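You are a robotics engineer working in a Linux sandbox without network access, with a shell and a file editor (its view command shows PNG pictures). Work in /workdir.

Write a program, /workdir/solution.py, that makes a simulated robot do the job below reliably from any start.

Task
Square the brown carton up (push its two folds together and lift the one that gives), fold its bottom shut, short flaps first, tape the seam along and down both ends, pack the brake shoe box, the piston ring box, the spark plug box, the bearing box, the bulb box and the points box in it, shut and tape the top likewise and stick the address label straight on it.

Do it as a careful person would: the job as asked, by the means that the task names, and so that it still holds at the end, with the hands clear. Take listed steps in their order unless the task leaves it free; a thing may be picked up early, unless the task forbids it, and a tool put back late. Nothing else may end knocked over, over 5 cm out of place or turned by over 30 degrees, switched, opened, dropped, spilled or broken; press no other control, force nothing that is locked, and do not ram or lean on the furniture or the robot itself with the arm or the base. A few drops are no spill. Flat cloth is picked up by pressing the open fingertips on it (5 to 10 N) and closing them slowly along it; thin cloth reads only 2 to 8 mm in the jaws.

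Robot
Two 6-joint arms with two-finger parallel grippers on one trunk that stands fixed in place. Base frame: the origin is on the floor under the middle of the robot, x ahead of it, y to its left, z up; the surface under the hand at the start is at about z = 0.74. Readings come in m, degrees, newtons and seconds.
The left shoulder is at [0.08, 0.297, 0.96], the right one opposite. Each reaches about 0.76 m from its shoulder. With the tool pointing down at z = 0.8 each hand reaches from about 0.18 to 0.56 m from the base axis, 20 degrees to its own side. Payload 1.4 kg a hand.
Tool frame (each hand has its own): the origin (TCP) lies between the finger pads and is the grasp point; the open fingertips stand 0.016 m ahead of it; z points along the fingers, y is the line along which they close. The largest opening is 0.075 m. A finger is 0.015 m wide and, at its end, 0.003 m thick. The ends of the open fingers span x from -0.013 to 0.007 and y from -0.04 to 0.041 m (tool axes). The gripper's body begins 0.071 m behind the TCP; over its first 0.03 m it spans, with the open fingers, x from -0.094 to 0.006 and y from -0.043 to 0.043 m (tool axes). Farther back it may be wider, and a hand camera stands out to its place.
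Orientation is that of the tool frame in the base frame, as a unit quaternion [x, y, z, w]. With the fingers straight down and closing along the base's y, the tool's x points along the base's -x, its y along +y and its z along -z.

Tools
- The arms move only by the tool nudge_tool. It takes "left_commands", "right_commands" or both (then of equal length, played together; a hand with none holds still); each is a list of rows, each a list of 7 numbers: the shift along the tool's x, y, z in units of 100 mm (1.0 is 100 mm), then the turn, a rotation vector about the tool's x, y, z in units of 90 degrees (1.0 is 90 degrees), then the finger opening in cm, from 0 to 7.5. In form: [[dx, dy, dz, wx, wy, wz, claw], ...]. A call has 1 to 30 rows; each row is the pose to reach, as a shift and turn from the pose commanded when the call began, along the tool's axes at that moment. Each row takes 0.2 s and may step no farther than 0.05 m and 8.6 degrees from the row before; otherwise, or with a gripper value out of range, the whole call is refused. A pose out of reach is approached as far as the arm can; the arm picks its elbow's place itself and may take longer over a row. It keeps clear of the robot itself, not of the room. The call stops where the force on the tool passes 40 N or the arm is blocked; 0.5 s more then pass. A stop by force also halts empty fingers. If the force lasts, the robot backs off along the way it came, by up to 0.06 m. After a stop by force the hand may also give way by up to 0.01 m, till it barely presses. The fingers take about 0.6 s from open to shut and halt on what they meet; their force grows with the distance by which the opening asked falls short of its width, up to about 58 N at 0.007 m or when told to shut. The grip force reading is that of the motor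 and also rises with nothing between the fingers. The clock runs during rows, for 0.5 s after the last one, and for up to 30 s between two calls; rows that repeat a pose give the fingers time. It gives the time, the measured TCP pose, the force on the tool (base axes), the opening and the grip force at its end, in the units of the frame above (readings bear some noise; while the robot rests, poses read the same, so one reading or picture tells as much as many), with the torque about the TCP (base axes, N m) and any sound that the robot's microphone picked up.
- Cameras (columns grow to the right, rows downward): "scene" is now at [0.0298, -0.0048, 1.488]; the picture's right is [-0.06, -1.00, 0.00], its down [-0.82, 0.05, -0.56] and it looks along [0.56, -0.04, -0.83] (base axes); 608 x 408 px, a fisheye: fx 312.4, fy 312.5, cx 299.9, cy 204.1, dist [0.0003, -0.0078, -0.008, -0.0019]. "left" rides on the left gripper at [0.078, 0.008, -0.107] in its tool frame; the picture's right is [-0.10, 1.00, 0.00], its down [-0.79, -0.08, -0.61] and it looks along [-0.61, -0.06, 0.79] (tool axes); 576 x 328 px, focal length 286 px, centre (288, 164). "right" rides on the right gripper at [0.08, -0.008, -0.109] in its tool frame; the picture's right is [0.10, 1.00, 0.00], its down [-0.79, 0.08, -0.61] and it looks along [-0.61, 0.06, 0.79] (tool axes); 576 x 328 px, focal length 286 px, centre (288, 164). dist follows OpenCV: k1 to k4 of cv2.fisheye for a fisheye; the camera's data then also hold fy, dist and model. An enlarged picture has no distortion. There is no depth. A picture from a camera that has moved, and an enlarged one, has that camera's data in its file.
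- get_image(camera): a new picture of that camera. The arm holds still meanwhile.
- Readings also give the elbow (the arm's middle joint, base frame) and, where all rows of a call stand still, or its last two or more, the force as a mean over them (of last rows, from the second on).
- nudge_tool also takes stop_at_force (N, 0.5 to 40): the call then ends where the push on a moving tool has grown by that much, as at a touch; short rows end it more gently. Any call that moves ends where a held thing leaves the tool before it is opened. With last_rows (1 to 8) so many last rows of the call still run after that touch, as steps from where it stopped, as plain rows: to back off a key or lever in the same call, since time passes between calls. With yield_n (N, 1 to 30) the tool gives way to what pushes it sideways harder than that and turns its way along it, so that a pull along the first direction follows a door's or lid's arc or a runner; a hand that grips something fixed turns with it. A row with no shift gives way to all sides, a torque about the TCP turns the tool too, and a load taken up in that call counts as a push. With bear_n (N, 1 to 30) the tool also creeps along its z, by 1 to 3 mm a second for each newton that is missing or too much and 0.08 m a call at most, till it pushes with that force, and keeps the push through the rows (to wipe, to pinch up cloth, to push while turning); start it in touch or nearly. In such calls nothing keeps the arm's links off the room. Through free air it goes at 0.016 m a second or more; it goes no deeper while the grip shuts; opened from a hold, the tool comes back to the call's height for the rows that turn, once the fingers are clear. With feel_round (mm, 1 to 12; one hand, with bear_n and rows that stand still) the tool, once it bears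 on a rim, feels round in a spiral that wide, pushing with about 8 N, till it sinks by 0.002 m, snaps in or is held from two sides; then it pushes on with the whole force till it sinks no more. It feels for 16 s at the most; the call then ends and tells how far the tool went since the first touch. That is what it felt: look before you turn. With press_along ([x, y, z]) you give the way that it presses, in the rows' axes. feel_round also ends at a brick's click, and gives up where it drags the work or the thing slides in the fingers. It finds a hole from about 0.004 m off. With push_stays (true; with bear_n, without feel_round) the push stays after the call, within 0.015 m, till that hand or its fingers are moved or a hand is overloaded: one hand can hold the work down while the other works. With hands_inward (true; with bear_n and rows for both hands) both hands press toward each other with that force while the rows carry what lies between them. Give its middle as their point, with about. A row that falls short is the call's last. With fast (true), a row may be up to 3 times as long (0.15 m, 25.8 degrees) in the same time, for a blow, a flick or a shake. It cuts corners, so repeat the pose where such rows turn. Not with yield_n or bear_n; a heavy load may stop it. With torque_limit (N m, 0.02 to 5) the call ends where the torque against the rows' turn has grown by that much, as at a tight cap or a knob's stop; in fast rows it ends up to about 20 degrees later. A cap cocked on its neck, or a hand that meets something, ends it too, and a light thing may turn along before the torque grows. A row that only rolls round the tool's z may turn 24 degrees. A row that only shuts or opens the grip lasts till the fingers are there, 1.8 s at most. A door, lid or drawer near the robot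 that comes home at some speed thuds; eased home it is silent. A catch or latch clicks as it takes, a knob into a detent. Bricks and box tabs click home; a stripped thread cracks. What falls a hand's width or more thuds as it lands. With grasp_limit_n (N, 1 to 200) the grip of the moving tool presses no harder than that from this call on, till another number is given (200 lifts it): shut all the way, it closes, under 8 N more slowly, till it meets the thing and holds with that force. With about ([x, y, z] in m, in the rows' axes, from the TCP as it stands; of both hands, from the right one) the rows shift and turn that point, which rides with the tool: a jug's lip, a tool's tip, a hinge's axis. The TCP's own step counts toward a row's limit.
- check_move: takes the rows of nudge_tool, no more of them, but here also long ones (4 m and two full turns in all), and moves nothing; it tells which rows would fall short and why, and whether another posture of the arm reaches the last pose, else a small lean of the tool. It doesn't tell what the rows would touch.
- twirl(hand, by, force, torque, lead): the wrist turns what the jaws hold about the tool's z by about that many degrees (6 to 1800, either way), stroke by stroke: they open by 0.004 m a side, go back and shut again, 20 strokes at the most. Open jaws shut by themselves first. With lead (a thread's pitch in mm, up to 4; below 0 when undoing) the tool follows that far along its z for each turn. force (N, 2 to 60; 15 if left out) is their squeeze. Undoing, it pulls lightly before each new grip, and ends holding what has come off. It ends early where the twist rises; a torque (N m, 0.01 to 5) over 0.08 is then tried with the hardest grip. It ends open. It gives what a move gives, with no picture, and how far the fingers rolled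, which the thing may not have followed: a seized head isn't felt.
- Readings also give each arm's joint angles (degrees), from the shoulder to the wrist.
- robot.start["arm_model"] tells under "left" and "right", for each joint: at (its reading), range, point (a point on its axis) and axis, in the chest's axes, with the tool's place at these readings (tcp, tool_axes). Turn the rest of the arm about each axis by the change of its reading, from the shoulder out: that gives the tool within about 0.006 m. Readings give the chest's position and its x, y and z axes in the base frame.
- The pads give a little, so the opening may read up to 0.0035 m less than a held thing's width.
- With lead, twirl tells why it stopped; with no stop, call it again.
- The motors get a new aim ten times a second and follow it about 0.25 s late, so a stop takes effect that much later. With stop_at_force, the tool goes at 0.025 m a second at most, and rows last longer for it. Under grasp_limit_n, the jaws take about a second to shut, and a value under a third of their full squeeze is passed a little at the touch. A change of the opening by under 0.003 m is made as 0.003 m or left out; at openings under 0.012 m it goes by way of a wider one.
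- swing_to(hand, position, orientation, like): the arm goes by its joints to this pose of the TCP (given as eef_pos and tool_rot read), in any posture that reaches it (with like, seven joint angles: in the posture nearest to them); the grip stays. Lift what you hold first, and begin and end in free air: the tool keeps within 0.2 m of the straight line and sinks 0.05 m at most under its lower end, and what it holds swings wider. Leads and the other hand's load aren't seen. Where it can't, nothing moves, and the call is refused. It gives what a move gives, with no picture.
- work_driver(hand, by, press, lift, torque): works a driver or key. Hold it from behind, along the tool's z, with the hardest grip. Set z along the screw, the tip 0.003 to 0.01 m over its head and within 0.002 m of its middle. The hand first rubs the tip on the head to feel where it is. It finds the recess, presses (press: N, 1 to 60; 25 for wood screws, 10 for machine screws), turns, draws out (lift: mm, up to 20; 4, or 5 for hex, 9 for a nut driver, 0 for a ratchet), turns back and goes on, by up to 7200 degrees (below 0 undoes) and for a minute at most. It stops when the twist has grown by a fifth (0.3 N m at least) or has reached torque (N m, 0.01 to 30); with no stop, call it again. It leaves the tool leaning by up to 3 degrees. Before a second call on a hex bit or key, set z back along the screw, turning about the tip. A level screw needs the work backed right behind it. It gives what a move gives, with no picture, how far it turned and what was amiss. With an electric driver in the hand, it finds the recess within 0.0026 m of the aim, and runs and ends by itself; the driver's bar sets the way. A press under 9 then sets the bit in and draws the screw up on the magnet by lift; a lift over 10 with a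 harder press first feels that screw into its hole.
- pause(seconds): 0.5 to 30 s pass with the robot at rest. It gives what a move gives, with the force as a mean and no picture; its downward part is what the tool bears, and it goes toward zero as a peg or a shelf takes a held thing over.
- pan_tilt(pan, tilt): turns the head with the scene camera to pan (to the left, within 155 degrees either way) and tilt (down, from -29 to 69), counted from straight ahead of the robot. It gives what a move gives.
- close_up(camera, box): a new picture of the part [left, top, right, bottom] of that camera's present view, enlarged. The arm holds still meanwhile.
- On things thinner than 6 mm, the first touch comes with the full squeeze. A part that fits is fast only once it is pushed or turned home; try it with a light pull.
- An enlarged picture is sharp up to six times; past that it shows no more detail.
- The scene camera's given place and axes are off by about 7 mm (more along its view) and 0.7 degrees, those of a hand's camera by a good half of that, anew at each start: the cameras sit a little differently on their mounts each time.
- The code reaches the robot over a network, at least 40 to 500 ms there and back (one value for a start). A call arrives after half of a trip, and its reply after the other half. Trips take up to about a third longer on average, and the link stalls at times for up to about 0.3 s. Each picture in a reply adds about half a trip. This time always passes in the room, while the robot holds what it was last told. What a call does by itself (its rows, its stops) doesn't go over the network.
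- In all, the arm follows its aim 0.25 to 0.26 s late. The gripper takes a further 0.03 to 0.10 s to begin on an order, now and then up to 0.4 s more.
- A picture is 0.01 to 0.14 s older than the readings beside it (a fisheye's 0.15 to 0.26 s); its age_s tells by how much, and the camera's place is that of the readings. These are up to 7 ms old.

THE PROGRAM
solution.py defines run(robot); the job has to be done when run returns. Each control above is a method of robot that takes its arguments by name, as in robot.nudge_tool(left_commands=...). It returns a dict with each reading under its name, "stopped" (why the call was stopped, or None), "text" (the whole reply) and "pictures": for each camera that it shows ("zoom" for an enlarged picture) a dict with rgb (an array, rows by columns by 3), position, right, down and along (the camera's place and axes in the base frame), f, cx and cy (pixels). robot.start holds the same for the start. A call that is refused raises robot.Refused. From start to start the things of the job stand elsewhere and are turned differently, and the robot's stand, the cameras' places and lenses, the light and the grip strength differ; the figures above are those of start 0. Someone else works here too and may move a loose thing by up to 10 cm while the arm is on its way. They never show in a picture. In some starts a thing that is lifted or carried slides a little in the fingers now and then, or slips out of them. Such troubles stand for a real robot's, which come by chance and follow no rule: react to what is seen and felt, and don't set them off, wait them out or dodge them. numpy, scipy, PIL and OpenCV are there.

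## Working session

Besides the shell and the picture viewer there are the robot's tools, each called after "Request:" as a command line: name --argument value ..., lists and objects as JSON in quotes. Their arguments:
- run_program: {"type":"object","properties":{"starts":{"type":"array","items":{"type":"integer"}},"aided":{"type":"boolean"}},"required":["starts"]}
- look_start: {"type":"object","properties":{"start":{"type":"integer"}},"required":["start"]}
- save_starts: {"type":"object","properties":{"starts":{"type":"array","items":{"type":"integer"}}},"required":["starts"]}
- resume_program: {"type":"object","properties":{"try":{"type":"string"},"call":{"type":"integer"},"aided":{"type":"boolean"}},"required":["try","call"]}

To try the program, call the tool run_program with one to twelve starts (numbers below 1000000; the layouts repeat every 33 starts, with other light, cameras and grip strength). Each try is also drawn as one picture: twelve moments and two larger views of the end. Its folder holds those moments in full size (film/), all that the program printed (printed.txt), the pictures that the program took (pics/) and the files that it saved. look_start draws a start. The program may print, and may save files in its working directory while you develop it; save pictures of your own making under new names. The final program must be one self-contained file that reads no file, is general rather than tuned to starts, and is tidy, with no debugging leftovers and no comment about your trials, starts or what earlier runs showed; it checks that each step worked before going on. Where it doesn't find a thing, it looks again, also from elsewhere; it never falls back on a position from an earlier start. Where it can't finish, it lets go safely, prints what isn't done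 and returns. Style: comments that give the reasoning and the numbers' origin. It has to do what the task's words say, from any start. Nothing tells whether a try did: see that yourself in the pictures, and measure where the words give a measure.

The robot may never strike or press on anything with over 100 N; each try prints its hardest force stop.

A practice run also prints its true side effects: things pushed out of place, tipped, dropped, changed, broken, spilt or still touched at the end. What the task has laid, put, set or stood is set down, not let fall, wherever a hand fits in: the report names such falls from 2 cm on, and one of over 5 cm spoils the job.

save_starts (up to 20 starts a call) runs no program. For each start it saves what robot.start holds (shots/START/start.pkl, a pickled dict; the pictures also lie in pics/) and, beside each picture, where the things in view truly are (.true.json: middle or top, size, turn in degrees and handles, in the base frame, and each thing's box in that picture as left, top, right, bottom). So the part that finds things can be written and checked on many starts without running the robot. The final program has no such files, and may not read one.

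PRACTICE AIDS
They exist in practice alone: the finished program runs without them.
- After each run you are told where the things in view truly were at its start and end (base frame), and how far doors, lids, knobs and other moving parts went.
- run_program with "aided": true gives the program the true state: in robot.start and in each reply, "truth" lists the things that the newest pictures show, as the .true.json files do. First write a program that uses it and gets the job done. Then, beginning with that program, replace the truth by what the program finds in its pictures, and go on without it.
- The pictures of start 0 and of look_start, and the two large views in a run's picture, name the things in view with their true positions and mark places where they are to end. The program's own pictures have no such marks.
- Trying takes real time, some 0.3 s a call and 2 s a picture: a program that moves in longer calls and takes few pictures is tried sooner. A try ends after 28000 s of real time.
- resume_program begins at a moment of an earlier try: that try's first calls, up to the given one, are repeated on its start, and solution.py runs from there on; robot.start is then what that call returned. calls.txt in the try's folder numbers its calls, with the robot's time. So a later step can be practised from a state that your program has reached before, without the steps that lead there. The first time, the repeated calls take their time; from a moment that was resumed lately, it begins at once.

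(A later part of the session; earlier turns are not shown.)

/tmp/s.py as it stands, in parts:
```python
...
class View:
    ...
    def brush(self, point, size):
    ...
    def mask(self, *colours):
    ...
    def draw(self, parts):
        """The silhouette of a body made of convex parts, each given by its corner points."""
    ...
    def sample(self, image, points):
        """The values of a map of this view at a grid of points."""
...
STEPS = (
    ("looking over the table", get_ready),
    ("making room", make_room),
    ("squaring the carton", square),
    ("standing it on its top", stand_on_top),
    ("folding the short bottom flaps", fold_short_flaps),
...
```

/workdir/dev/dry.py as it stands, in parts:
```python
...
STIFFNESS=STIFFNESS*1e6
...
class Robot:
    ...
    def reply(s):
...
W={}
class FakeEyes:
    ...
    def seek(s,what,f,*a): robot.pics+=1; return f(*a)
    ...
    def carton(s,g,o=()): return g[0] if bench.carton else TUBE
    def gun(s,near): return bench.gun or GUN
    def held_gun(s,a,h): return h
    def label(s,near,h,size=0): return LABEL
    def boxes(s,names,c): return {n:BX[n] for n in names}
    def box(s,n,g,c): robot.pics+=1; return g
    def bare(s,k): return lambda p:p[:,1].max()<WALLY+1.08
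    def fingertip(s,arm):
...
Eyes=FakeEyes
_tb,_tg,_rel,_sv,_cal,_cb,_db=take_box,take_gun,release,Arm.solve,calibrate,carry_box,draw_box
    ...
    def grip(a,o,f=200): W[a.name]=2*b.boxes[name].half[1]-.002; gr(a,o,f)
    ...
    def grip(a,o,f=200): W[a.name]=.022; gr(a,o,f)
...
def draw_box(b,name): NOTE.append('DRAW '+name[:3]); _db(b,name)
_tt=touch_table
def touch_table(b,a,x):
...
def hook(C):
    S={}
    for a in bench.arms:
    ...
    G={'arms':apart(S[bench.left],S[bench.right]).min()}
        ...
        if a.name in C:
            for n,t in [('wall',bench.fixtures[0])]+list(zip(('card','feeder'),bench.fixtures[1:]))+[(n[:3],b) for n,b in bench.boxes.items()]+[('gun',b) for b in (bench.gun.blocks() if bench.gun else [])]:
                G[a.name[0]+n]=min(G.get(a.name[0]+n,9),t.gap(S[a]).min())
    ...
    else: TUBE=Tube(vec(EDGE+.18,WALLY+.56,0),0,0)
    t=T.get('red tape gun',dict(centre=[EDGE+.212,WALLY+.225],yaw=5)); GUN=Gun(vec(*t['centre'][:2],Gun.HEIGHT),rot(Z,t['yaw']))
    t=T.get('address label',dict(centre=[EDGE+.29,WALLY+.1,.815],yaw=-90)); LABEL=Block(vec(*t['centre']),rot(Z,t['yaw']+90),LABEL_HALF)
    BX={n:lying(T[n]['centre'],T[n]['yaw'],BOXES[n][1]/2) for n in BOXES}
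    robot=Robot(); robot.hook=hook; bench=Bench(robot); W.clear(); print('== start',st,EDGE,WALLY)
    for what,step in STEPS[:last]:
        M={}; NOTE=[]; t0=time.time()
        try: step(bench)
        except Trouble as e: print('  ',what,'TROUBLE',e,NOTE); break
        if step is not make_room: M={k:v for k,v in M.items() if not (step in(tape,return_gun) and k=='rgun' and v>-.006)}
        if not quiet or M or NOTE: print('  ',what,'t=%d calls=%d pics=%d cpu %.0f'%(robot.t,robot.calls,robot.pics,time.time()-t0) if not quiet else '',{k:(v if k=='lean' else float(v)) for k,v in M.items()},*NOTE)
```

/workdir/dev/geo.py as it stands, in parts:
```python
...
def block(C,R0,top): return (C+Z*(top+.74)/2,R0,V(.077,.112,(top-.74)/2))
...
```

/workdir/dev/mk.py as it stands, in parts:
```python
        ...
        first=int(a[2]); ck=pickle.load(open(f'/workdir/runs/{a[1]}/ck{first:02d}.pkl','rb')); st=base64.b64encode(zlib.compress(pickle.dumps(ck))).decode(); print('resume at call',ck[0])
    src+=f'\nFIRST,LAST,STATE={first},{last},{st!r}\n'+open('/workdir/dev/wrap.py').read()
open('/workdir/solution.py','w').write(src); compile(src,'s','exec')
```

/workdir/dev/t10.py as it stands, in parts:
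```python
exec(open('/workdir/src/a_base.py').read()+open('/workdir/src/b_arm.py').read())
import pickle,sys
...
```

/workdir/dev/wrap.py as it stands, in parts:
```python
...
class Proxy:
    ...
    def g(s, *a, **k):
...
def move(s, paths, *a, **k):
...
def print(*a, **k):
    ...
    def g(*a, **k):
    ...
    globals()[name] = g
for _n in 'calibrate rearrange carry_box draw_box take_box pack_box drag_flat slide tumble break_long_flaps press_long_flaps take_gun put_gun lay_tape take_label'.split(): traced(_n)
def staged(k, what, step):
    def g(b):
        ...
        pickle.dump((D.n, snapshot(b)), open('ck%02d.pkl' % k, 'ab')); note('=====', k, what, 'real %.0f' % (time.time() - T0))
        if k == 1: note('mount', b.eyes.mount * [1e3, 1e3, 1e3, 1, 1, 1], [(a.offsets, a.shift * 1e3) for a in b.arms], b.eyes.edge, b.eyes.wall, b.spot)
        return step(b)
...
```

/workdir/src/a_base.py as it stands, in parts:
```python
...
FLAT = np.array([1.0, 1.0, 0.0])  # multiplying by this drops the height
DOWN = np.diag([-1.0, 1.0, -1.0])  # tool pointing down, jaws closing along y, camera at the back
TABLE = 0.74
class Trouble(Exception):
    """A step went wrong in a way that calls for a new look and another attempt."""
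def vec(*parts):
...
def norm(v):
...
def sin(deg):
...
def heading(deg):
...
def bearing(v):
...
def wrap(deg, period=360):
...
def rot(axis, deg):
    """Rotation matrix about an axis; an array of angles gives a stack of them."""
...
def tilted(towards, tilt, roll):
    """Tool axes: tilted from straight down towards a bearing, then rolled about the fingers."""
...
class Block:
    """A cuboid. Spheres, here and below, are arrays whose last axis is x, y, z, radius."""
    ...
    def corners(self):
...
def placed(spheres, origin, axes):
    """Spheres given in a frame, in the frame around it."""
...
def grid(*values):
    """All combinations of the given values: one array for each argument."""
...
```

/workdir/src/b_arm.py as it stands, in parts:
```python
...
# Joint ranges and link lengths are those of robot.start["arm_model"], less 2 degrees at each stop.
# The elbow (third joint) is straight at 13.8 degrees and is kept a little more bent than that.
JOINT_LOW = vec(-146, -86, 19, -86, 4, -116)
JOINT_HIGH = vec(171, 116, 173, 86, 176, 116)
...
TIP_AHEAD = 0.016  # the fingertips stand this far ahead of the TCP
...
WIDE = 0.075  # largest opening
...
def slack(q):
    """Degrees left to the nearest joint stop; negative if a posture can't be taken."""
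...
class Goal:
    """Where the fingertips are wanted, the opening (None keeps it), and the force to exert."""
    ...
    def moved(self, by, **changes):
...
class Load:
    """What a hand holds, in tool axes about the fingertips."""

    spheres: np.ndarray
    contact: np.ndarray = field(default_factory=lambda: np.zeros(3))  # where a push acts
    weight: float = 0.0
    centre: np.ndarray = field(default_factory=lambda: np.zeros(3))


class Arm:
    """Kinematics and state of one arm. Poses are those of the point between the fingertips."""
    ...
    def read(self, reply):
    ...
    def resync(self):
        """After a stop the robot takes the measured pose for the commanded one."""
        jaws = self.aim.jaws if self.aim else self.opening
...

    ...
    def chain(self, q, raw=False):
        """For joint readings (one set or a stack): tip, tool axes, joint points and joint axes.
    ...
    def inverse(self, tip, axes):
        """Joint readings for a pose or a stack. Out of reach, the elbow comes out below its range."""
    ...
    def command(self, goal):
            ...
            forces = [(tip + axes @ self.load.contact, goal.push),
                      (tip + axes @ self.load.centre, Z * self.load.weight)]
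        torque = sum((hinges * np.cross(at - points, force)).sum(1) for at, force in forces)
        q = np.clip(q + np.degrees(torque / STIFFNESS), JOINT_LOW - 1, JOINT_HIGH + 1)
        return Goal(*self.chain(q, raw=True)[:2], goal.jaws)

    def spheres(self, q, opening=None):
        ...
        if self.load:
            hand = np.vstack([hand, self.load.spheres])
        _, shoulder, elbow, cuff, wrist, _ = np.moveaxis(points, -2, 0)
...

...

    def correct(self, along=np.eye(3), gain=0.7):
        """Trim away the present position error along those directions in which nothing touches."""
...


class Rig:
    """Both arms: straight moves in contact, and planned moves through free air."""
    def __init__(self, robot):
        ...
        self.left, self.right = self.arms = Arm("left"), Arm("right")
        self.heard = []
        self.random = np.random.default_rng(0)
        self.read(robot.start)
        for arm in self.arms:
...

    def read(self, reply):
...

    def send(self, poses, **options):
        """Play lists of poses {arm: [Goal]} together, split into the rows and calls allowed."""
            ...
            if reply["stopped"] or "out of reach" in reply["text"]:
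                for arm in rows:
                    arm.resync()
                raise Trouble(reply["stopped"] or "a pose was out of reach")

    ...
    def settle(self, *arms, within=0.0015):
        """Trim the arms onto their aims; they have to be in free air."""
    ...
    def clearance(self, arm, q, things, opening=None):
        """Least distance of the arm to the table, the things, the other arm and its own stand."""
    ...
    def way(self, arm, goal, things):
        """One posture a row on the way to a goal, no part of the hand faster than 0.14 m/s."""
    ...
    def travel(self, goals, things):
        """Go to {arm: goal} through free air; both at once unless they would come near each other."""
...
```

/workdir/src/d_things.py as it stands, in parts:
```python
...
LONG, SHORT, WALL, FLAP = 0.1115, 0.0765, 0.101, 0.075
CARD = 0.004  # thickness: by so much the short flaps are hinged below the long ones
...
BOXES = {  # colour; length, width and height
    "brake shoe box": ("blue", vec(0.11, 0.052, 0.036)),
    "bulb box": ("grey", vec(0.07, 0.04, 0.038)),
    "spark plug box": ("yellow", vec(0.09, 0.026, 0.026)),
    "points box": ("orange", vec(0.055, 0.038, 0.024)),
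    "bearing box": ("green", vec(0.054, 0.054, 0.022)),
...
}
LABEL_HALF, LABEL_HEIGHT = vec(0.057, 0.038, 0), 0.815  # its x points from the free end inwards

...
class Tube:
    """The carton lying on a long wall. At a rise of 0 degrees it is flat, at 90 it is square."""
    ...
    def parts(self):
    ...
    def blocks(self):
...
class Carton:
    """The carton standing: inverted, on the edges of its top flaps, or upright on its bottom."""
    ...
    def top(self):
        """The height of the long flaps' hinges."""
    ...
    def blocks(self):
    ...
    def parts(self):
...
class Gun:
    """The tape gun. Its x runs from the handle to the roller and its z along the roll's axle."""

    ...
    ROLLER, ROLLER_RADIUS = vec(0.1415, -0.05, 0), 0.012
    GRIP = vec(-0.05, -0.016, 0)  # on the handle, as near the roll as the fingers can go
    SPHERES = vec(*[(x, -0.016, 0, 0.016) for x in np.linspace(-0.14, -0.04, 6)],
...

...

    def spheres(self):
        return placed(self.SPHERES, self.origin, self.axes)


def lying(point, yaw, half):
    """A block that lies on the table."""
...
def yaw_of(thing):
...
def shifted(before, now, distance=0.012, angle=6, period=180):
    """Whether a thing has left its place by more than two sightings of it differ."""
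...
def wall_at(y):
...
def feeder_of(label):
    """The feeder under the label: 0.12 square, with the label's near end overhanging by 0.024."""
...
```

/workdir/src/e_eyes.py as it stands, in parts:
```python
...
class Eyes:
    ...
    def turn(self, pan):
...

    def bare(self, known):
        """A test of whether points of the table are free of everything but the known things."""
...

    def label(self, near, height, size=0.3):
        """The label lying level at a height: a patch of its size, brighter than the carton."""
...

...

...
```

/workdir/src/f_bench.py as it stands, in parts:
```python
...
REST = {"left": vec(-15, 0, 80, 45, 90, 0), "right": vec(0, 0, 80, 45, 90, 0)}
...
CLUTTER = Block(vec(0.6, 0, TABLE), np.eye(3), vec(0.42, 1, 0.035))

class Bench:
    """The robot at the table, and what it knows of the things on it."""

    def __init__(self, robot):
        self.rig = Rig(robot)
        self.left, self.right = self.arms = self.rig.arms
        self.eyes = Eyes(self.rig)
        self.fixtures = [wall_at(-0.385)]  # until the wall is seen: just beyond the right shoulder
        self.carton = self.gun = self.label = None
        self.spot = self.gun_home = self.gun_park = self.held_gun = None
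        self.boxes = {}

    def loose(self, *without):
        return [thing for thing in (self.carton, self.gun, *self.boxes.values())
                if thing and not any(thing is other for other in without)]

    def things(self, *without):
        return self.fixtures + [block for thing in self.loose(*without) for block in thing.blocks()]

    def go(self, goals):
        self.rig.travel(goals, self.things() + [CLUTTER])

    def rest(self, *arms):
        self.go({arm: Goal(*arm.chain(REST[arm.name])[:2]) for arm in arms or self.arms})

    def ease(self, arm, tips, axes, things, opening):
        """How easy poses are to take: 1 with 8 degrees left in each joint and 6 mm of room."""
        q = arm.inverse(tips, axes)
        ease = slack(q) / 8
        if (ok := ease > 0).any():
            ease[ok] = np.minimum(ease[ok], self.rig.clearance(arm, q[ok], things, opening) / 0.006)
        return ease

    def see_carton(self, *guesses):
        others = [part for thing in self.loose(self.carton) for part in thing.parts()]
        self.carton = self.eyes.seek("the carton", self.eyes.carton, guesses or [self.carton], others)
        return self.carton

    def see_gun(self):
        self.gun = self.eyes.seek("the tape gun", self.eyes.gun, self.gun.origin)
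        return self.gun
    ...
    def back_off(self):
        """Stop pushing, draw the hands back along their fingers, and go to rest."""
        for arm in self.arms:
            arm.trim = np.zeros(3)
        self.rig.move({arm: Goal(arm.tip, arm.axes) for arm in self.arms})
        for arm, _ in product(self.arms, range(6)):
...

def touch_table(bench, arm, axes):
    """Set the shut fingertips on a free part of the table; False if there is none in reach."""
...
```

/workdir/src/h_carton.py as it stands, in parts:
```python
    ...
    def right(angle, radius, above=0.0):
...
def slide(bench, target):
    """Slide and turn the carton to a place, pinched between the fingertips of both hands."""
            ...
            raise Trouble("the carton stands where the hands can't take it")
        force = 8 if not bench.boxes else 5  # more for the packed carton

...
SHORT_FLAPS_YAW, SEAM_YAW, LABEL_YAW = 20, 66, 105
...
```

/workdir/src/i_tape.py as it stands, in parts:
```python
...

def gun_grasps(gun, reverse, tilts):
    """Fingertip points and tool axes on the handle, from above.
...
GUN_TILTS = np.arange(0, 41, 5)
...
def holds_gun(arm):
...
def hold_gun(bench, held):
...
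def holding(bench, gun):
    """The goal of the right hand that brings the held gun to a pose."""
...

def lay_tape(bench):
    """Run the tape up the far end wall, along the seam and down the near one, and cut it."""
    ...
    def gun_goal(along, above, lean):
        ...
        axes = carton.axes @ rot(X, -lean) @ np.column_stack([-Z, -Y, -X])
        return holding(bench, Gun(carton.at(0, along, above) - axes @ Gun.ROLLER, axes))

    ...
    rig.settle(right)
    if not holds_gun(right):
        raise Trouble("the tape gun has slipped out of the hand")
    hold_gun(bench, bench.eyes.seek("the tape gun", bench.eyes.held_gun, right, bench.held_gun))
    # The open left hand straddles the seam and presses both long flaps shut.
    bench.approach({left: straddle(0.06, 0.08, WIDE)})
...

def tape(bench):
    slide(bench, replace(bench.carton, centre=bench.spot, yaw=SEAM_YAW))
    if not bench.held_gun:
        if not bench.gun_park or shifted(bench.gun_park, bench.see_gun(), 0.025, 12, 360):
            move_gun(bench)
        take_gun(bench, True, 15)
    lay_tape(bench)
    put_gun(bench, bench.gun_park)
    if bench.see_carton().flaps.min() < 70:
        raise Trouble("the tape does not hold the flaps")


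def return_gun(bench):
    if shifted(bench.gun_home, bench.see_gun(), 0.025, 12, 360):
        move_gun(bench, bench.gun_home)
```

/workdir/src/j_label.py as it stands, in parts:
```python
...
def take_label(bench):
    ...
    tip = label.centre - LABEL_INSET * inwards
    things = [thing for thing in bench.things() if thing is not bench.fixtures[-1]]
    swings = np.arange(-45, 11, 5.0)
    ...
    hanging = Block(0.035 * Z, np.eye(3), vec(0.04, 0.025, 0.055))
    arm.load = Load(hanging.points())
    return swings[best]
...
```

```bash
cd /workdir; mkdir -p old/src7; cp src/* old/src7/; python - <<'E'
import re
def sub(f,a,b,n=1):
    s=open(f).read(); assert s.count(a)>=1,(f,a); open(f,'w').write(s.replace(a,b) if n==0 else s.replace(a,b,n))
f='src/b_arm.py'
sub(f,'''# The elbow (third joint) is straight at 13.8 degrees and is kept a little more bent than that.
JOINT_LOW = vec(-146, -86, 19, -86, 4, -116)''','''# The elbow (third joint) is straight at 13.8 degrees; bent to 24, it costs only 2 mm of reach.
JOINT_LOW = vec(-146, -86, 24, -86, 4, -116)''')
sub(f,'''    spheres: np.ndarray
    contact: np.ndarray = field(default_factory=lambda: np.zeros(3))  # where a push acts
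    weight: float = 0.0
    centre: np.ndarray = field(default_factory=lambda: np.zeros(3))
''','''    name: str
    thing: object
    source: object = None  # the thing as it lay before, in the base frame
    width: float = 0.0  # between the jaws
    weight: float = 0.0
    contact: np.ndarray = field(default_factory=lambda: np.zeros(3))  # where a push acts
''')
sub(f,"(tip + axes @ self.load.centre, Z * self.load.weight)]","(tip + axes @ self.load.thing.centre, Z * self.load.weight)]")
sub(f,"hand = np.vstack([hand, self.load.spheres])","hand = np.vstack([hand, self.load.thing.points()])")
sub(f,'''        q = np.clip(q + np.degrees(torque / STIFFNESS), JOINT_LOW - 1, JOINT_HIGH + 1)''','''        q = np.clip(q + np.degrees(torque / STIFFNESS), JOINT_LOW, JOINT_HIGH)''')
sub(f,'''    def correct(self, along''','''    def holding(self, place):
        """The goal that brings what is held to a place."""
        axes = place.axes @ self.load.thing.axes.T
        return Goal(place.centre - axes @ self.load.thing.centre, axes, 0)

    def holds(self):
        """The pads give, so the opening reads up to 3.5 mm less than the width."""
        return -0.007 < self.opening - self.load.width < 0.004

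    def correct(self, along''')
sub(f,'''                for arm in rows:
                    arm.resync()
''','''                for arm in self.arms:
                    arm.resync()
''')
sub(f,'''        """After a stop the robot takes the measured pose for the commanded one."""''','''        """After a stop of either arm the robot takes the measured pose for the commanded one."""''')
sub(f,'''    def send(self, poses''','''    def anchor(self, arm):
        """Rows are relative, and a stop leaves their origin some mm in doubt. This move is not."""
        pose = arm.sent
        self.read(self.robot.swing_to(
            hand=arm.name, position=(pose.tip - TIP_AHEAD * pose.axes[:, 2]).tolist(),
            orientation=Rotation.from_matrix(pose.axes).as_quat().tolist()))

    def send(self, poses''')
sub(f,'''        self.heard = []
''','''        self.heard = []
        self.adrift = False
''')
sub(f,'''                raise Trouble(reply["stopped"] or''','''                self.adrift = True
                raise Trouble(reply["stopped"] or''')

f='src/d_things.py'
sub(f,'''    def spheres(self):
        return placed(self.SPHERES''','''    def points(self):
        return placed(self.SPHERES''')
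sub(f,'''LABEL_HALF, LABEL_HEIGHT''','''GUN, LABEL = "tape gun", "label"
LABEL_HALF, LABEL_HEIGHT''')

f='src/e_eyes.py'
s=open(f).read(); a=s.index('    def bare(self'); b=s.index('    def label(self')
s=s[:a]+'''    def clutter(self, known):
        """Blocks round whatever else lies on the left part of the table."""
        view = self.view(vec(0.45, 0.45, TABLE), 0.8)
        own = cv2.dilate(view.draw([part for thing in known for part in thing.parts()]),
                         view.brush(vec(0.45, 0.45, TABLE), 0.025))
        xs, ys = np.arange(self.edge + 0.02, self.edge + 0.45, 0.004), np.arange(0.3, 0.75, 0.004)
        points = grid(xs, ys, [TABLE]).T.reshape(len(xs), len(ys), 3)
        other = view.sample(~(view.mask("wood") | view.hidden | (own > 0)), points).astype(np.uint8)
        other = cv2.dilate(cv2.erode(other, np.ones((2, 2))), np.ones((5, 5)))
        count, labels = cv2.connectedComponents(other)
        ends = [(points[labels == k].min(0), points[labels == k].max(0)) for k in range(1, count)
                if (labels == k).sum() > 60]
        return [lying((low + high) / 2, 0, (high - low) / 2 + 0.025 * Z) for low, high in ends]

'''+s[b:]
open(f,'w').write(s)

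f='src/f_bench.py'
s=open(f).read(); a=s.index('class Bench'); b=s.index('def touch_table')
s=s[:a]+'''class Bench:
    """The robot at the table, and what it knows of the things on it."""

    def __init__(self, robot):
        self.rig = Rig(robot)
        self.left, self.right = self.arms = self.rig.arms
        self.eyes = Eyes(self.rig)
        self.fixtures = [wall_at(-0.385)]  # until the wall is seen: just beyond the right shoulder
        self.items = {}  # the gun and the boxes by name, while they lie on the table
        self.carton = self.label = self.feeder = None
        self.spot = self.gun_home = None

    def loose(self, *without):
        return [thing for thing in (self.carton, self.feeder, *self.items.values())
                if thing and not any(thing is other for other in without)]

    def things(self, *without):
        return self.fixtures + [block for thing in self.loose(*without) for block in thing.blocks()]

    def boxes(self):
        return [name for name in BOXES if name in self.items]

    def go(self, goals):
        self.rig.travel(goals, self.things() + [CLUTTER])

    def rest(self, *arms):
        self.go({arm: Goal(*arm.chain(REST[arm.name])[:2]) for arm in arms or self.arms})

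    def ease(self, arm, tips, axes, things, opening):
        """How easy poses are to take: 1 with 8 degrees left in each joint and 6 mm of room."""
        q = arm.inverse(tips, axes)
        ease = slack(q) / 8
        if (ok := ease > 0).any():
            ease[ok] = np.minimum(ease[ok], self.rig.clearance(arm, q[ok], things, opening) / 0.006)
        return ease

    def ease_from_above(self, arm, tips, axes, things, opening):
        return np.minimum(*(self.ease(arm, tips + up * Z, axes, things, opening) for up in (0, 0.06)))

    def see_carton(self, *guesses):
        others = [part for thing in self.items.values() for part in thing.parts()]
        self.carton = self.eyes.seek("the carton", self.eyes.carton, guesses or [self.carton], others)
        return self.carton

    def glance(self, name):
        """The gun or a box near where it was, or None."""
        if name == GUN:
            return self.eyes.gun(self.items[GUN].origin)
        return name in self.items and self.eyes.box(name, self.items[name], self.carton)

    def see(self, name):
        def find():
            return self.glance(name) or name != GUN and self.eyes.boxes([name], self.carton).get(name)

        self.items[name] = self.eyes.seek("the " + name, find)
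        return self.items[name]

    def approach(self, goals):
        """Bring the hands next to the carton, and make sure that it is still there."""
        before = self.carton
        self.go(goals)
        self.rig.settle(*goals)
        if shifted(before, self.see_carton()):
            raise Trouble("the carton has moved")
        self.carton = before  # the view without the arms in it was the better one

    def descend(self, arm, name, goal):
        """Bring a hand down to the gun or a box, having made sure that it is still there."""
        rig, before = self.rig, self.items[name]
        period = 360 if name == GUN else 90
        self.go({arm: goal.moved(0.07 * Z)})
        seen = self.glance(name)
        if not seen or shifted(before, seen, 0.009, 10, period):  # or else the hand hides it
            self.rest(arm)
            if shifted(before, self.see(name), 0.004, 5, period):
                raise Trouble(f"the {name} has moved")
            self.go({arm: goal.moved(0.07 * Z)})
        rig.move({arm: goal.moved(0.035 * Z)}, step=0.015)
        rig.settle(arm)
        rig.move({arm: goal}, step=0.008, hold=1)
        arm.correct()
        rig.move({arm: goal}, hold=1)

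    def lift(self, arm, load, force):
        """Shut the jaws on a thing and lift it."""
        jaws = arm.aim.jaws
        self.rig.grip(arm, 0, force)
        arm.load = load
        if not arm.holds():
            self.let_go(arm, jaws)
            raise Trouble(f"the {load.name} is not in the hand")
        del self.items[load.name]
        self.rig.move({arm: arm.aim.moved(0.075 * Z)}, step=0.012)
        self.check_hold(arm)

    def check_hold(self, arm):
        if not arm.holds():
            load, arm.load = arm.load, None
            self.items[load.name] = load.source  # the search for it starts there
            raise Trouble(f"the {load.name} has slipped out of the hand")

    def let_go(self, arm, opening):
        self.rig.grip(arm, opening)
        arm.load = None

    def put_down(self, arm, place):
        rig, load, goal = self.rig, arm.load, arm.holding(place)
        self.go({arm: goal.moved(0.07 * Z)})
        self.check_hold(arm)
        rig.move({arm: goal.moved(0.025 * Z)}, step=0.015)
        rig.settle(arm)
        rig.move({arm: goal.moved(0.002 * Z)}, step=0.006, hold=1)
        arm.load = replace(load, weight=0)  # the hand sinks until the table bears the thing
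        rig.move({arm: goal.moved(-0.002 * Z)}, hold=1)
        self.let_go(arm, min(WIDE, load.width + 0.026))
        self.items[load.name] = place
        rig.move({arm: arm.aim.moved(0.08 * Z)})

    def back_off(self):
        """Stop pushing, draw the hands away, put back what they hold, and go to rest."""
        for arm in self.arms:
            arm.trim = np.zeros(3)
        self.rig.move({arm: Goal(arm.tip, arm.axes) for arm in self.arms})
        for arm, _ in product(self.arms, range(6)):
            if self.rig.clearance(arm, arm.joints, self.things()) < 0.015:
                away = 0.02 * (Z - arm.axes[:, 2])
                self.rig.move({arm: arm.aim.moved(away)}, step=0.01)
        for arm in sorted(self.arms, key=lambda arm: bool(arm.load)):
            if arm.load and arm.load.source:
                self.put_down(arm, arm.load.source)
            self.rest(arm)
            if self.rig.adrift:
                self.rig.anchor(arm)
        self.rig.adrift = False

    def attempt(self, action, *args, tries=4):
        """Do action(bench, *args); after trouble, back off and begin it anew."""
        troubled = False
        for left in reversed(range(tries)):
            try:
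                if troubled:
                    self.back_off()
                return action(self, *args)
            except (Trouble, self.rig.robot.Refused) as trouble:
                if not left:
                    raise Trouble(trouble) from trouble
                print(f"{trouble}; trying again")
                troubled = True


def survey(bench):
    """Find everything. Where to look first follows from the table's near edge and its right end."""
    eyes = bench.eyes
    eyes.seek("the carton", eyes.balance)
    eyes.seek("the instruction card", eyes.room)
    corner = vec(eyes.edge, eyes.wall, 0)
    bench.see_carton(bench.carton or Tube(corner + vec(0.15, 0.58, 0), 0, 0))
    bench.label = eyes.seek("the label", eyes.label, corner + vec(0.33, 0.1, 0), LABEL_HEIGHT, 0.5)
    bench.feeder = feeder_of(bench.label)
    bench.items = eyes.boxes(BOXES, bench.carton)
    bench.items[GUN] = eyes.seek("the tape gun", eyes.gun, corner + vec(0.22, 0.22, Gun.HEIGHT))
    for name in BOXES.keys() - bench.items.keys():
        bench.see(name)
    bench.fixtures = [wall_at(eyes.wall), eyes.card, *eyes.clutter(bench.loose())]
    # Both arms work best at x = 0.41 straight ahead; the carton has to stay on the table as it
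    # is turned there, and clear of the gun.
    bench.spot = vec(np.clip(0.41, eyes.edge + 0.105, eyes.edge + 0.19),
                     max(0.03, beside_gun(bench) + 0.16), 0)


def beside_gun(bench):
    return max(block.corners()[:, 1].max() for block in bench.items[GUN].blocks())


'''+s[b:]
open(f,'w').write(s)
E
cat > src/g_boxes.py <<'E'
# ------------------------------------------------------------------------------------------ boxes

@dataclass
class Berth:
    """A box's place in the carton and how it is held for it.

    The hand fits into the carton only upright and in its near half, and its camera stops it 4 cm
    above the floor. So a box is taken by its near end with the fingers tilted forwards: with the
    hand upright again, its far end reaches down to the floor.
    """

    along: float  # where along the carton
    lean: float  # of the hand towards the nearer end wall, to keep its body off it
    floor: float  # the height of what it is put on, above the carton's floor
    tilt: float  # of the fingers when they take it
    height: float  # of the fingertips above its underside
    inset: float  # of the fingertips from its near end


# The low boxes go to the ends and the stack to the middle, which leaves the short flaps room to be
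# bent in past level.
BERTHS = {
    "spark plug box": Berth(-0.077, -18, 0, 20, 0.013, 0.022),
    "points box": Berth(0.075, 18, 0, 20, 0.011, 0.018),
    "brake shoe box": Berth(-0.032, 0, 0, 10, 0.019, 0.026),
    "bulb box": Berth(0.026, 0, 0, 10, 0.021, 0.02),
    "bearing box": Berth(0, 0, 0.038, 0, 0.009, 0.02),
    "piston ring box": Berth(0, 0, 0.06, 0, 0.007, 0.02),
}
BOX_GRIP = 20  # N: holds the heaviest box by its end, and dents none


@dataclass
class Grasp:
    """A way to take a box across its y, or with arrays for fields, many ways."""

    box: Block
    tilt: float  # of the fingers, towards the box's x
    inset: float
    height: float
    lean: float = 0.0  # the jaws may be out of level and askew; shutting, they bring the box round
    skew: float = 0.0

    @property
    def jaws(self):
        return min(WIDE, 2 * self.box.half[1] + 0.024)

    def pose(self):
        box, inset, height = self.box, np.array(self.inset)[..., None], np.array(self.height)[..., None]
        return (box.centre + (inset - box.half[0]) * box.axes[..., 0] + (height - box.half[2]) * Z,
                box.axes @ rot(Z, self.skew) @ rot(X, self.lean) @ rot(Y, -self.tilt) @ DOWN)

    def ease(self, bench, arm, things):
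        return bench.ease_from_above(arm, *self.pose(), things, self.jaws)

    def pick(self, index):
        return replace(self, **{key: value[index] for key, value in vars(self).items()
                                if isinstance(value, np.ndarray)})


def facings(box):
    """The box with its x along each way from which the jaws can span it."""
    turns = [Block(box.centre, box.axes @ rot(Z, 90 * k), box.half[[k % 2, 1 - k % 2, 2]])
             for k in range(4)]
    return [turn for turn in turns if 2 * turn.half[1] < WIDE - 0.015]


def packing_grasp(bench, name, box, things):
    """The left hand's grasp for putting a box in its berth, or None if it lies awkwardly."""
    berth, found = BERTHS[name], [(0.6, None)]
    tilts = np.arange(-5.0, min(berth.tilt + 21, 31), 5)
    for facing in facings(box):
        if facing.half[0] >= facing.half[1] and facing.axes[0, 0] > -0.3:
            grasps = Grasp(facing, tilts, berth.inset, berth.height)
            ease = grasps.ease(bench, bench.left, things)
            merit = np.minimum(ease, 1.1) - 0.01 * abs(tilts - berth.tilt) * (ease > 0.9)
            found.append((merit.max(), grasps.pick(merit.argmax())))
    return max(found, key=lambda f: f[0])[1]


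def carrying_grasps(bench, box, things):
    """The plainest grasp for each arm, facing and tilt, the best first."""
    found = []
    for arm, facing in product(bench.arms, facings(box)):
        half = facing.half
        tilt, inset, lean, skew = grid(range(-10, 59, 4), (0.009, 0.014, 0.022, min(half[0], 0.04)),
                                       (-16, -7, 0, 7, 16), (-20, 0, 20))
        grasps = Grasp(facing, tilt, inset, 0, lean, skew)
        # The lower finger stays 4 mm off the table and the upper one 6 mm below the box's top.
        rise = grasps.jaws / 2 * abs(sin(lean))
        grasps.height = np.maximum(0.005 + 0.007 * abs(sin(tilt)) + rise, half[2])
        grasps.height = np.maximum(grasps.height, (2 * half[2] - 0.007 - rise) * (tilt > 50))
        ease = grasps.ease(bench, arm, things)
        usable = (ease > 0.4) & (grasps.height + rise < 2 * half[2] - 0.006)
        merit = (np.minimum(ease, 1.2) - 0.006 * abs(tilt) - 0.02 * abs(lean) - 0.02 * abs(skew)
                 + np.minimum(inset / half[0], 0.7) - 0.2 * (half[0] < half[1]))
        for low in range(-10, 59, 12):
            if (group := np.flatnonzero(usable & (tilt >= low) & (tilt < low + 12))).size:
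                best = group[merit[group].argmax()]
                found.append((merit[best], arm, grasps.pick(best)))
    return sorted(found, key=lambda f: -f[0])


def take_box(bench, arm, name, grasp):
    box = grasp.box
    bench.descend(arm, name, Goal(*grasp.pose(), grasp.jaws))
    axes = (rot(Y, -grasp.tilt) @ DOWN).T
    centre = axes @ ((box.centre - arm.tip) @ box.axes * (1, 0, 1))  # the jaws centre it
    bench.lift(arm, Load(name, Block(centre, axes, box.half), box, 2 * box.half[1]), BOX_GRIP)


def free_places(bench, box, things):
    """A stack of places at which a box and the fingers beside it have room."""
    edge, cell = bench.eyes.edge, 0.005
    xs, ys = np.arange(edge - 0.1, 0.85, cell), np.arange(-0.25, 0.8, cell)
    cells = grid(xs, ys, [TABLE + 0.004], [0]).T.reshape(len(xs), len(ys), 4)
    room = np.min([thing.gap(cells) for thing in things] + [cells[..., 0] - edge + 0.015], 0)
    x, y, yaw = grid(np.arange(edge + 0.04, 0.68, 0.015), np.arange(-0.1, 0.64, 0.015),
                     range(-105, 106, 15))
    centres, axes = np.c_[x, y, x * 0 + TABLE + box.half[2]], rot(Z, yaw)
    footprint = grid(np.linspace(-1, 1, 7), np.linspace(-1, 1, 5), [0]) * (box.half + 0.014 * Y)[:, None]
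    covered = (centres[..., None] + axes @ footprint)[:, :2] - vec(xs[0], ys[0])[:, None]
    free = room[tuple(np.rint(covered / cell).astype(int).swapaxes(0, 1))].min(1) > 0.012
    return Block(centres[free], axes[free], box.half)


def awkwardness(bench, place, zone):
    """How bad a place, or each of a stack, is for a box that the left hand is to pack: in metres
    from the best one, which is straight ahead of the left arm with the box pointing at it."""
    askew = bearing(place.axes[..., 0]) - bearing(place.centre - bench.left.base)
    askew = wrap(askew + 90 * (place.half[0] < place.half[1]), 90 if np.ptp(place.half[:2]) == 0 else 180)
    return (norm(place.centre[..., :2] - (0.42, 0.38)) + 0.001 * abs(askew)
            + 0.5 * intrudes(place, zone))


def intrudes(place, zone):
    points = Block(np.zeros(3), np.eye(3), place.half).points((5, 3, 1))[:, :3]
    points = place.centre[..., None, :] + points @ np.swapaxes(place.axes, -1, -2)
    spheres = np.concatenate([points, 0 * points[..., :1]], -1)
    return np.any([part.gap(spheres).min(-1) < 0 for part in zone], 0)


def carry_box(bench, name, zone):
    """Carry a box out of the zone to where it can be taken for packing, or else part of the way.
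    False if no arm can make it lie better than it does."""
    box = bench.items[name]
    things = bench.things(box)
    later = bench.things(box, bench.carton) + packing_place(bench).blocks()

    def cost(place):
        return awkwardness(bench, place, zone) + 0.3 * (not packing_grasp(bench, name, place, later))

    bar, plan = cost(box) - 0.04, None
    grasps = carrying_grasps(bench, box, things)
    for merit, arm, grasp in grasps[:8]:
        handicap = 0.3 * (grasps[0][0] - merit)
        places = free_places(bench, grasp.box, things)
        rough = awkwardness(bench, places, zone) + handicap
        reached = slack(arm.inverse(*replace(grasp, box=places, lean=0, skew=0).pose())) > 8
        order = [k for k in np.argsort(rough) if reached[k] and rough[k] < bar][:900]
        places = Block(places.centre[order], places.axes[order], places.half)
        ease = replace(grasp, box=places, lean=0, skew=0).ease(bench, arm, things)
        for k in np.flatnonzero(ease > min(0.7, grasp.height / 0.02))[:40]:
            place = Block(places.centre[k], places.axes[k], places.half)
            if rough[order[k]] < bar and (full := cost(place) + handicap) < bar:
                bar, plan = full, (arm, grasp, place)
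    if plan:
        arm, grasp, place = plan
        take_box(bench, arm, name, grasp)
        bench.put_down(arm, place)
        if place.half[0] < place.half[1]:
            bench.items[name] = lying(place.centre, yaw_of(place) + 90, box.half)
    return bool(plan)


def turn_box(bench, name):
    """Push one end of a far box that lies crosswise, so that its other end swings towards the arm.
    Pushed at an end, a bar turns about the point 0.21 of its length past its middle."""
    box = bench.items[name]
    things, half = bench.things(box), box.half
    tilt, roll = grid(range(10, 71, 10), (-90, -45, 0, 45, 90))
    found = [(0.5, None, None)]
    for arm in bench.arms:
        out = bearing(box.centre - arm.base)
        askew = wrap(out - yaw_of(box), 180)
        if abs(askew) < 30 or half[0] < 0.03:
            continue
        sense, pivot = np.sign(askew), box.centre - 0.42 * half[0] * heading(out - askew)
        yaws = out - np.linspace(askew, 15 * sense, 6)
        stages = [lying(pivot + 0.42 * half[0] * heading(yaw), yaw, half) for yaw in yaws]
        tips = [stage.centre + stage.axes @ vec(half[0] - 0.01, -sense * (half[1] + gap), 0.013 - half[2])
                for stage, gap in zip(stages[:1] + stages + stages[-1:], (0.02, *[0.002] * 6, 0.015))]
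        axes = tilted(out, tilt, roll)
        ease = np.minimum(bench.ease_from_above(arm, tips[0], axes, things + [box], 0),
                          bench.ease_from_above(arm, tips[-2], axes, things, 0))
        merit = np.minimum(ease, 1.2) - 0.003 * tilt - 0.001 * abs(roll)
        if min(part.gap(stages[-1].points()).min() for part in bench.fixtures) > 0:
            found.append((merit.max(), arm, [Goal(tip, axes[merit.argmax()], 0) for tip in tips], stages))
    _, arm, path, *stages = max(found, key=lambda f: f[0])
    if arm:
        bench.descend(arm, name, path[0])
        bench.rig.move({arm: path[1:]}, step=0.006)
        bench.items[name] = stages[0][-1]
        bench.rig.move({arm: path[-1].moved(0.07 * Z)})
    return bool(arm)


def shift_box(bench, name, zone, depth=2):
    """Make one move towards a better place for a box. If the hands can't get at it, first move
    one of those that lie before it."""
    box = bench.see(name)
    if carry_box(bench, name, zone) or turn_box(bench, name):
        bench.rest()
        bench.see(name)
        return
    out = bearing(box.centre - bench.left.base)
    lane = lying(box.centre - 0.07 * heading(out), out, vec(0.15, 0.085, 0.05))
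    others = [other for other in bench.boxes() if other != name and intrudes(bench.items[other], [lane])]
    if not others or not depth:
        raise Trouble(f"the {name} can't be got at")
    nearest = min(others, key=lambda other: norm(bench.items[other].centre - lane.centre))
    shift_box(bench, nearest, zone + [lane], depth - 1)


def packing_place(bench):
    """Where the carton stands for packing: near and a little to the left, for the left hand."""
    return Carton(vec(max(0.39, bench.eyes.edge + 0.075), max(0.08, bench.spot[1]), 0), 0, inverted=False)


def squaring_place(bench):
    """Where the flat carton is squared: the right hand needs room between it and the gun."""
    return Tube(vec(bench.spot[0] + 0.025, max(0.02, beside_gun(bench) + 0.3), 0), 0, 0)


def make_room(bench):
    """Clear the boxes from where the carton will be squared and turned, and from behind there."""
    x, y = squaring_place(bench).centre[:2]
    left = packing_place(bench).centre[1] + 0.11
    zone = [lying((0.5, left - 0.4), 0, vec(0.4, 0.4, 0.05)),
            lying((x - 0.01, max(y + 0.19, left + 0.04) - 0.4), 0, vec(0.16, 0.4, 0.05)),
            lying((x + 0.045, y + 0.15), 0, vec(0.06, 0.1, 0.05))]  # the left hand lies low here
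    # Boxes are put down 5 mm clear of the zone, so that one put a little short may stay.
    wider = [replace(part, half=part.half + 0.005) for part in zone]
    for _ in range(3 * len(BOXES)):
        amiss = [name for name in BOXES if intrudes(bench.items[name], zone)]
        if not amiss:
            return
        name = min(amiss, key=lambda name: norm(bench.items[name].centre - bench.left.base))
        bench.attempt(shift_box, name, wider)
    raise Trouble("there is no good place for the " + name)


def pack_box(bench, name, grasp):
    rig, arm, berth, carton = bench.rig, bench.left, BERTHS[name], bench.carton
    take_box(bench, arm, name, grasp)
    held = arm.load.thing
    axes = carton.axes @ rot(X, berth.lean) @ rot(Y, 3) @ DOWN
    # The box ends 10 mm from the near wall, and the hand's body as far from the far one.
    hangs = -(held.corners() @ axes[2]).min()
    height = max(TABLE + 2 * CARD + berth.floor + hangs, 0.785 + 0.0003 * abs(berth.lean))
    inside = Goal(carton.at(-0.038, berth.along, 0) * FLAT + height * Z, axes, 0)
    clear = carton.top + FLAP + 0.015 + hangs

    def at(z):
        return inside.moved(axes[:, 2] * (z - height) / axes[2, 2])

    bench.approach({arm: at(clear)})
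    bench.check_hold(arm)
    for z in np.linspace(clear, height, 4)[1:]:
        rig.move({arm: at(z)}, step=0.012, turn=4, hold=1)
        arm.correct([X, Y] if z < height + 0.01 else np.eye(3))
    bench.let_go(arm, arm.load.width + 0.007)
    rig.move({arm: at(clear)}, step=0.015)
    bench.rest(arm)


def pack_next(bench):
    """Pack a box that lies handy, or else make one lie so. The stack comes last."""
    slide(bench, packing_place(bench))
    lowest = min(BERTHS[name].floor for name in bench.boxes())
    names = sorted((name for name in bench.boxes() if BERTHS[name].floor == lowest),
                   key=lambda name: norm(bench.items[name].centre - bench.left.base))

    def grasp(name):
        return packing_grasp(bench, name, bench.items[name], bench.things(bench.items[name]))

    name = next(filter(grasp, names), names[0])
    bench.see(name)
    if grasp(name):
        pack_box(bench, name, grasp(name))
    else:
        carton = bench.carton.blocks()[0]  # the carton hides what lies close behind it
        shift_box(bench, name, [Block(carton.centre + 0.08 * X, carton.axes, carton.half + (0.1, 0.03, 0))])


def pack(bench):
    for _ in range(4 * len(BOXES)):
        if not bench.boxes():
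            return
        bench.attempt(pack_next)
    raise Trouble("the boxes don't come to hand")


E
python - <<'E'
def sub(f,a,b,n=1):
    s=open(f).read(); assert s.count(a)>=1,(f,a); open(f,'w').write(s.replace(a,b) if n==0 else s.replace(a,b,n))
f='/workdir/src/i_tape.py'
s=open(f).read(); a=s.index('def gun_grasps'); b=s.index('def lay_tape')
s=s[:a]+'''GUN_TILTS, TAPING_TILT = np.arange(0, 41, 5), 15  # of the fingers on the handle


def gun_grasps(gun, reverse, tilts):
    """Fingertip points and tool axes on the handle, from above.

    The gun lies pointing away from the robot, and can only be taken with the hand's body towards
    the roller. To tape, the wrist needs the reverse grasp; so the gun is parked crosswise, where
    both are in reach, and taken anew. With the body over the roll, the hand has to keep back.
    """
    axes = rot(Y, -np.asarray(tilts, float)) @ DOWN @ rot(Z, 180 * reverse)
    along = [-0.046 if reverse else np.interp(tilt, (0, 25), (-0.066, -0.048)) for tilt in tilts]
    return gun.origin + grid(along, [-0.016], [-0.021]).T @ gun.axes.T, gun.axes @ axes


def gun_ease(bench, gun, reverse, things):
    tilts = [TAPING_TILT] if reverse else GUN_TILTS
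    return bench.ease_from_above(bench.right, *gun_grasps(gun, reverse, tilts), things, 0.06)


def parking_room(bench, gun, things):
    """How far a lying gun keeps from the things, the turning carton and the table's edge."""
    spheres = gun.points()
    return min(min(thing.gap(spheres).min() for thing in things),
               (norm(spheres[:, :2] - bench.spot[:2]) - spheres[:, 3]).min() - 0.14,
               gun.centre[0] - bench.eyes.edge - 0.04)


def parking_place(bench):
    """A place for the gun, out of the carton's way, where both grasps are in reach."""
    things = bench.things(bench.items[GUN], bench.carton)
    here, options = gun_ease(bench, bench.items[GUN], False, things), []
    for x, y, yaw in grid(np.arange(bench.eyes.edge + 0.02, bench.eyes.edge + 0.22, 0.015),
                          np.arange(-0.4, -0.12, 0.015), range(-110, -39, 5)).T:
        gun = Gun(vec(x, y, Gun.HEIGHT), rot(Z, yaw))
        if (room := parking_room(bench, gun, things)) > 0:
            ease = min(np.minimum(here, gun_ease(bench, gun, False, things)).max(),
                       gun_ease(bench, gun, True, things)[0])
            options.append((min(ease, 1.3) + min(room / 0.03, 1.3) + min(ease, room / 0.02, 1), gun))
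    if not options:
        raise Trouble("there is no room to park the tape gun")
    return max(options, key=lambda option: option[0])[1]


def take_gun(bench, reverse, tilt):
    arm, gun = bench.right, bench.items[GUN]
    (tip,), (axes,) = gun_grasps(gun, reverse, [tilt])
    bench.descend(arm, GUN, Goal(tip, axes, 0.06))
    gripped = (gun.at(Gun.GRIP) - arm.tip) @ axes * (1, 0, 1)  # the jaws centre the handle
    held = Gun(gripped - axes.T @ gun.axes @ Gun.GRIP, axes.T @ gun.axes)
    bench.lift(arm, Load(GUN, held, gun, Gun.HANDLE, Gun.WEIGHT, held.at(Gun.ROLLER)), 200)


def move_gun(bench, place):
    """Carry the gun to a place, with the hand's body over the roll."""
    gun = bench.items[GUN]
    ease = np.minimum(*(gun_ease(bench, at, False, bench.things(gun)) for at in (gun, place)))
    take_gun(bench, False, GUN_TILTS[np.argmax(np.minimum(ease, 1) - 0.005 * abs(GUN_TILTS - 20))])
    bench.gun_home = bench.gun_home or gun
    bench.put_down(bench.right, place)
    bench.rest()
    if shifted(place, bench.see(GUN), 0.025, 12, 360):
        raise Trouble("the tape gun is not where it was put")


'''+s[b:]
a=s.index('def tape(bench)')
s=s[:a]+'''def tape(bench):
    slide(bench, replace(bench.carton, centre=bench.spot, yaw=SEAM_YAW))
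    gun = bench.see(GUN)
    if not bench.gun_home or gun_ease(bench, gun, True, bench.things(gun))[0] < 0.3:
        move_gun(bench, parking_place(bench))
    take_gun(bench, True, TAPING_TILT)
    lay_tape(bench)
    bench.put_down(bench.right, bench.right.load.source)
    bench.rest()
    if bench.see_carton().flaps.min() < 70:
        raise Trouble("the tape does not hold the flaps")


def return_gun(bench):
    if shifted(bench.gun_home, bench.see(GUN), 0.025, 12, 360):
        move_gun(bench, bench.gun_home)


'''
open(f,'w').write(s)
sub(f,"return holding(bench, Gun(","return right.holding(Gun(")
sub(f,'''    if not holds_gun(right):
        raise Trouble("the tape gun has slipped out of the hand")
    hold_gun(bench, bench.eyes.seek("the tape gun", bench.eyes.held_gun, right, bench.held_gun))
''','''    bench.check_hold(right)
    held = bench.eyes.seek("the tape gun", bench.eyes.held_gun, right, right.load.thing)
    right.load = replace(right.load, thing=held, contact=held.at(Gun.ROLLER))
''')
sub('/workdir/src/d_things.py',"    GRIP = vec(-0.05","    HANDLE = 0.025  # its width\n    GRIP = vec(-0.05")
f='/workdir/src/j_label.py'
sub(f,"things = [thing for thing in bench.things() if thing is not bench.fixtures[-1]]","things = bench.things(bench.feeder)")
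sub(f,"arm.load = Load(hanging.points())","arm.load = Load(LABEL, hanging)")
sub('/workdir/src/h_carton.py',"force = 8 if not bench.boxes else 5","force = 5 if bench.boxes() else 8")
f='/workdir/dev/wrap.py'
sub(f,"'calibrate rearrange carry_box draw_box take_box pack_box drag_flat slide tumble break_long_flaps press_long_flaps take_gun put_gun lay_tape take_label'","'calibrate shift_box carry_box turn_box take_box pack_box drag_flat slide tumble break_long_flaps press_long_flaps take_gun move_gun lay_tape take_label'")
sub(f,"b.eyes.edge, b.eyes.wall, b.spot)","b.eyes.edge, b.eyes.wall, b.spot, [(f.centre[:2], f.half[:2]) for f in b.fixtures[1:]])")
f='/workdir/dev/dry.py'
s=open(f).read(); a=s.index('_tb,_tg'); b=s.index('_tt=touch_table')
s=s[:a]+'''_lift,_lg,_sv,_cal,_pd,_tb,_tu=Bench.lift,Bench.let_go,Arm.solve,calibrate,Bench.put_down,take_box,turn_box
def lift(b,arm,load,f): W[arm.name]=load.width-.002; _lift(b,arm,load,f)
def let_go(b,arm,o): W.pop(arm.name,0); _lg(b,arm,o)
def put_down(b,arm,t): NOTE.append('>%.2f,%.2f'%tuple(t.centre[:2])); _pd(b,arm,t)
Bench.lift,Bench.let_go,Bench.put_down=lift,let_go,put_down
def calibrate(b):
    if not os.environ.get('C'): return
    _cal(b)
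    for a in b.arms: a.calibrate(np.zeros(6),np.zeros(3))
def take_box(b,arm,name,g): NOTE.append('%s:%s(%d,%d%s)'%(arm.name[0],name[:3],g.tilt,g.inset*1e3,',l%d,s%d'%(g.lean,g.skew) if g.lean or g.skew else '')); _tb(b,arm,name,g)
def turn_box(b,name):
    r=_tu(b,name); NOTE.append(('TURN ' if r else 'STUCK ')+name[:3]); return r
'''+s[b:]
s=s.replace("def gun(s,near): return bench.gun or GUN","def gun(s,near): return bench.items.get(GUN,GUN0)").replace("; GUN=Gun(","; GUN0=Gun(").replace("; LABEL=Block(","; LABEL0=Block(").replace("return LABEL\n","return LABEL0\n")
s=s.replace("def bare(s,k): return lambda p:p[:,1].max()<WALLY+1.08","def clutter(s,k): return [lying((EDGE+.22,WALLY+1.08+.1),0,vec(.18,.1,.025))]")
s=s.replace("list(zip(('card','feeder'),bench.fixtures[1:]))+[(n[:3],b) for n,b in bench.boxes.items()]+[('gun',b) for b in (bench.gun.blocks() if bench.gun else [])]","list(zip(('card','clutter'),bench.fixtures[1:]))+[('feeder',bench.feeder)]*bool(bench.feeder)+[(n[:3] if n!=GUN else 'gun',b) for n,t in bench.items.items() for b in t.blocks() if not(a.load and a.load.name==n or W.get(a.name) and n==LASTN[0])]")
s=s.replace("W={}\n","W={}; LASTN=[0]\n").replace("def lift(b,arm,load,f): ","def lift(b,arm,load,f): LASTN[0]=load.name; ")
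s=s.replace("    for what,step in STEPS[:last]:\n","    for k,(what,step) in enumerate(STEPS[:last]):\n        if os.environ.get('B') and k>1:\n            if k!=9: continue\n            bench.carton=packing_place(bench)\n")
s=s.replace("if step is not make_room: M=","if step in(make_room,pack): M={k:v for k,v in M.items() if k=='lean' or v<-.001}\n        if step is not make_room: M=")
open(f,'w').write(s)
E
cd dev; time B=1 Q=1 python dry.py 0 1 2 4 6
```

```text
== start 0 0.243 -0.533
   packing the boxes  {'lean': (12, 'left', [0.36, 0.1, 0.97], 'miss 0')} l:poi(30,18) l:bul(10,20) l:spa(5,22) l:bra(10,26) l:bea(34,22) >0.42,0.38 l:bea(0,20) l:pis(20,20)
== start 1 0.293 -0.633
the points box can't be got at; trying again
the points box can't be got at; trying again
the points box can't be got at; trying again
   packing the boxes TROUBLE the points box can't be got at ['l:spa(20,22)', 'l:bul(10,20)', 'STUCK poi', 'STUCK poi', 'STUCK poi', 'STUCK poi']
== start 2 0.343 -0.533
the bulb box can't be got at; trying again
the bulb box can't be got at; trying again
the bulb box can't be got at; trying again
   packing the boxes TROUBLE the bulb box can't be got at ['STUCK bul', 'STUCK bul', 'STUCK bul', 'STUCK bul']
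== start 4 0.343 -0.433
the brake shoe box can't be got at; trying again
the brake shoe box can't be got at; trying again
the brake shoe box can't be got at; trying again
   packing the boxes TROUBLE the brake shoe box can't be got at ['l:poi(20,18)', 'l:bul(10,20)', 'l:spa(20,22)', 'STUCK bra', 'STUCK bra', 'STUCK bra', 'STUCK bra']
== start 6 0.243 -0.583
   packing the boxes  {'lean': (11, 'left', [0.36, 0.1, 0.96], 'miss 0')} l:bul(10,20) l:poi(20,18) l:bra(25,26) l:spa(54,40,l-7,s0) >0.42,0.38 l:spa(20,22) l:bea(42,22) >0.42,0.38 l:bea(0,20) l:pis(46,22) >0.42,0.38 l:pis(0,20)
real	0m15.901s
user	0m15.728s
sys	0m0.284s
```

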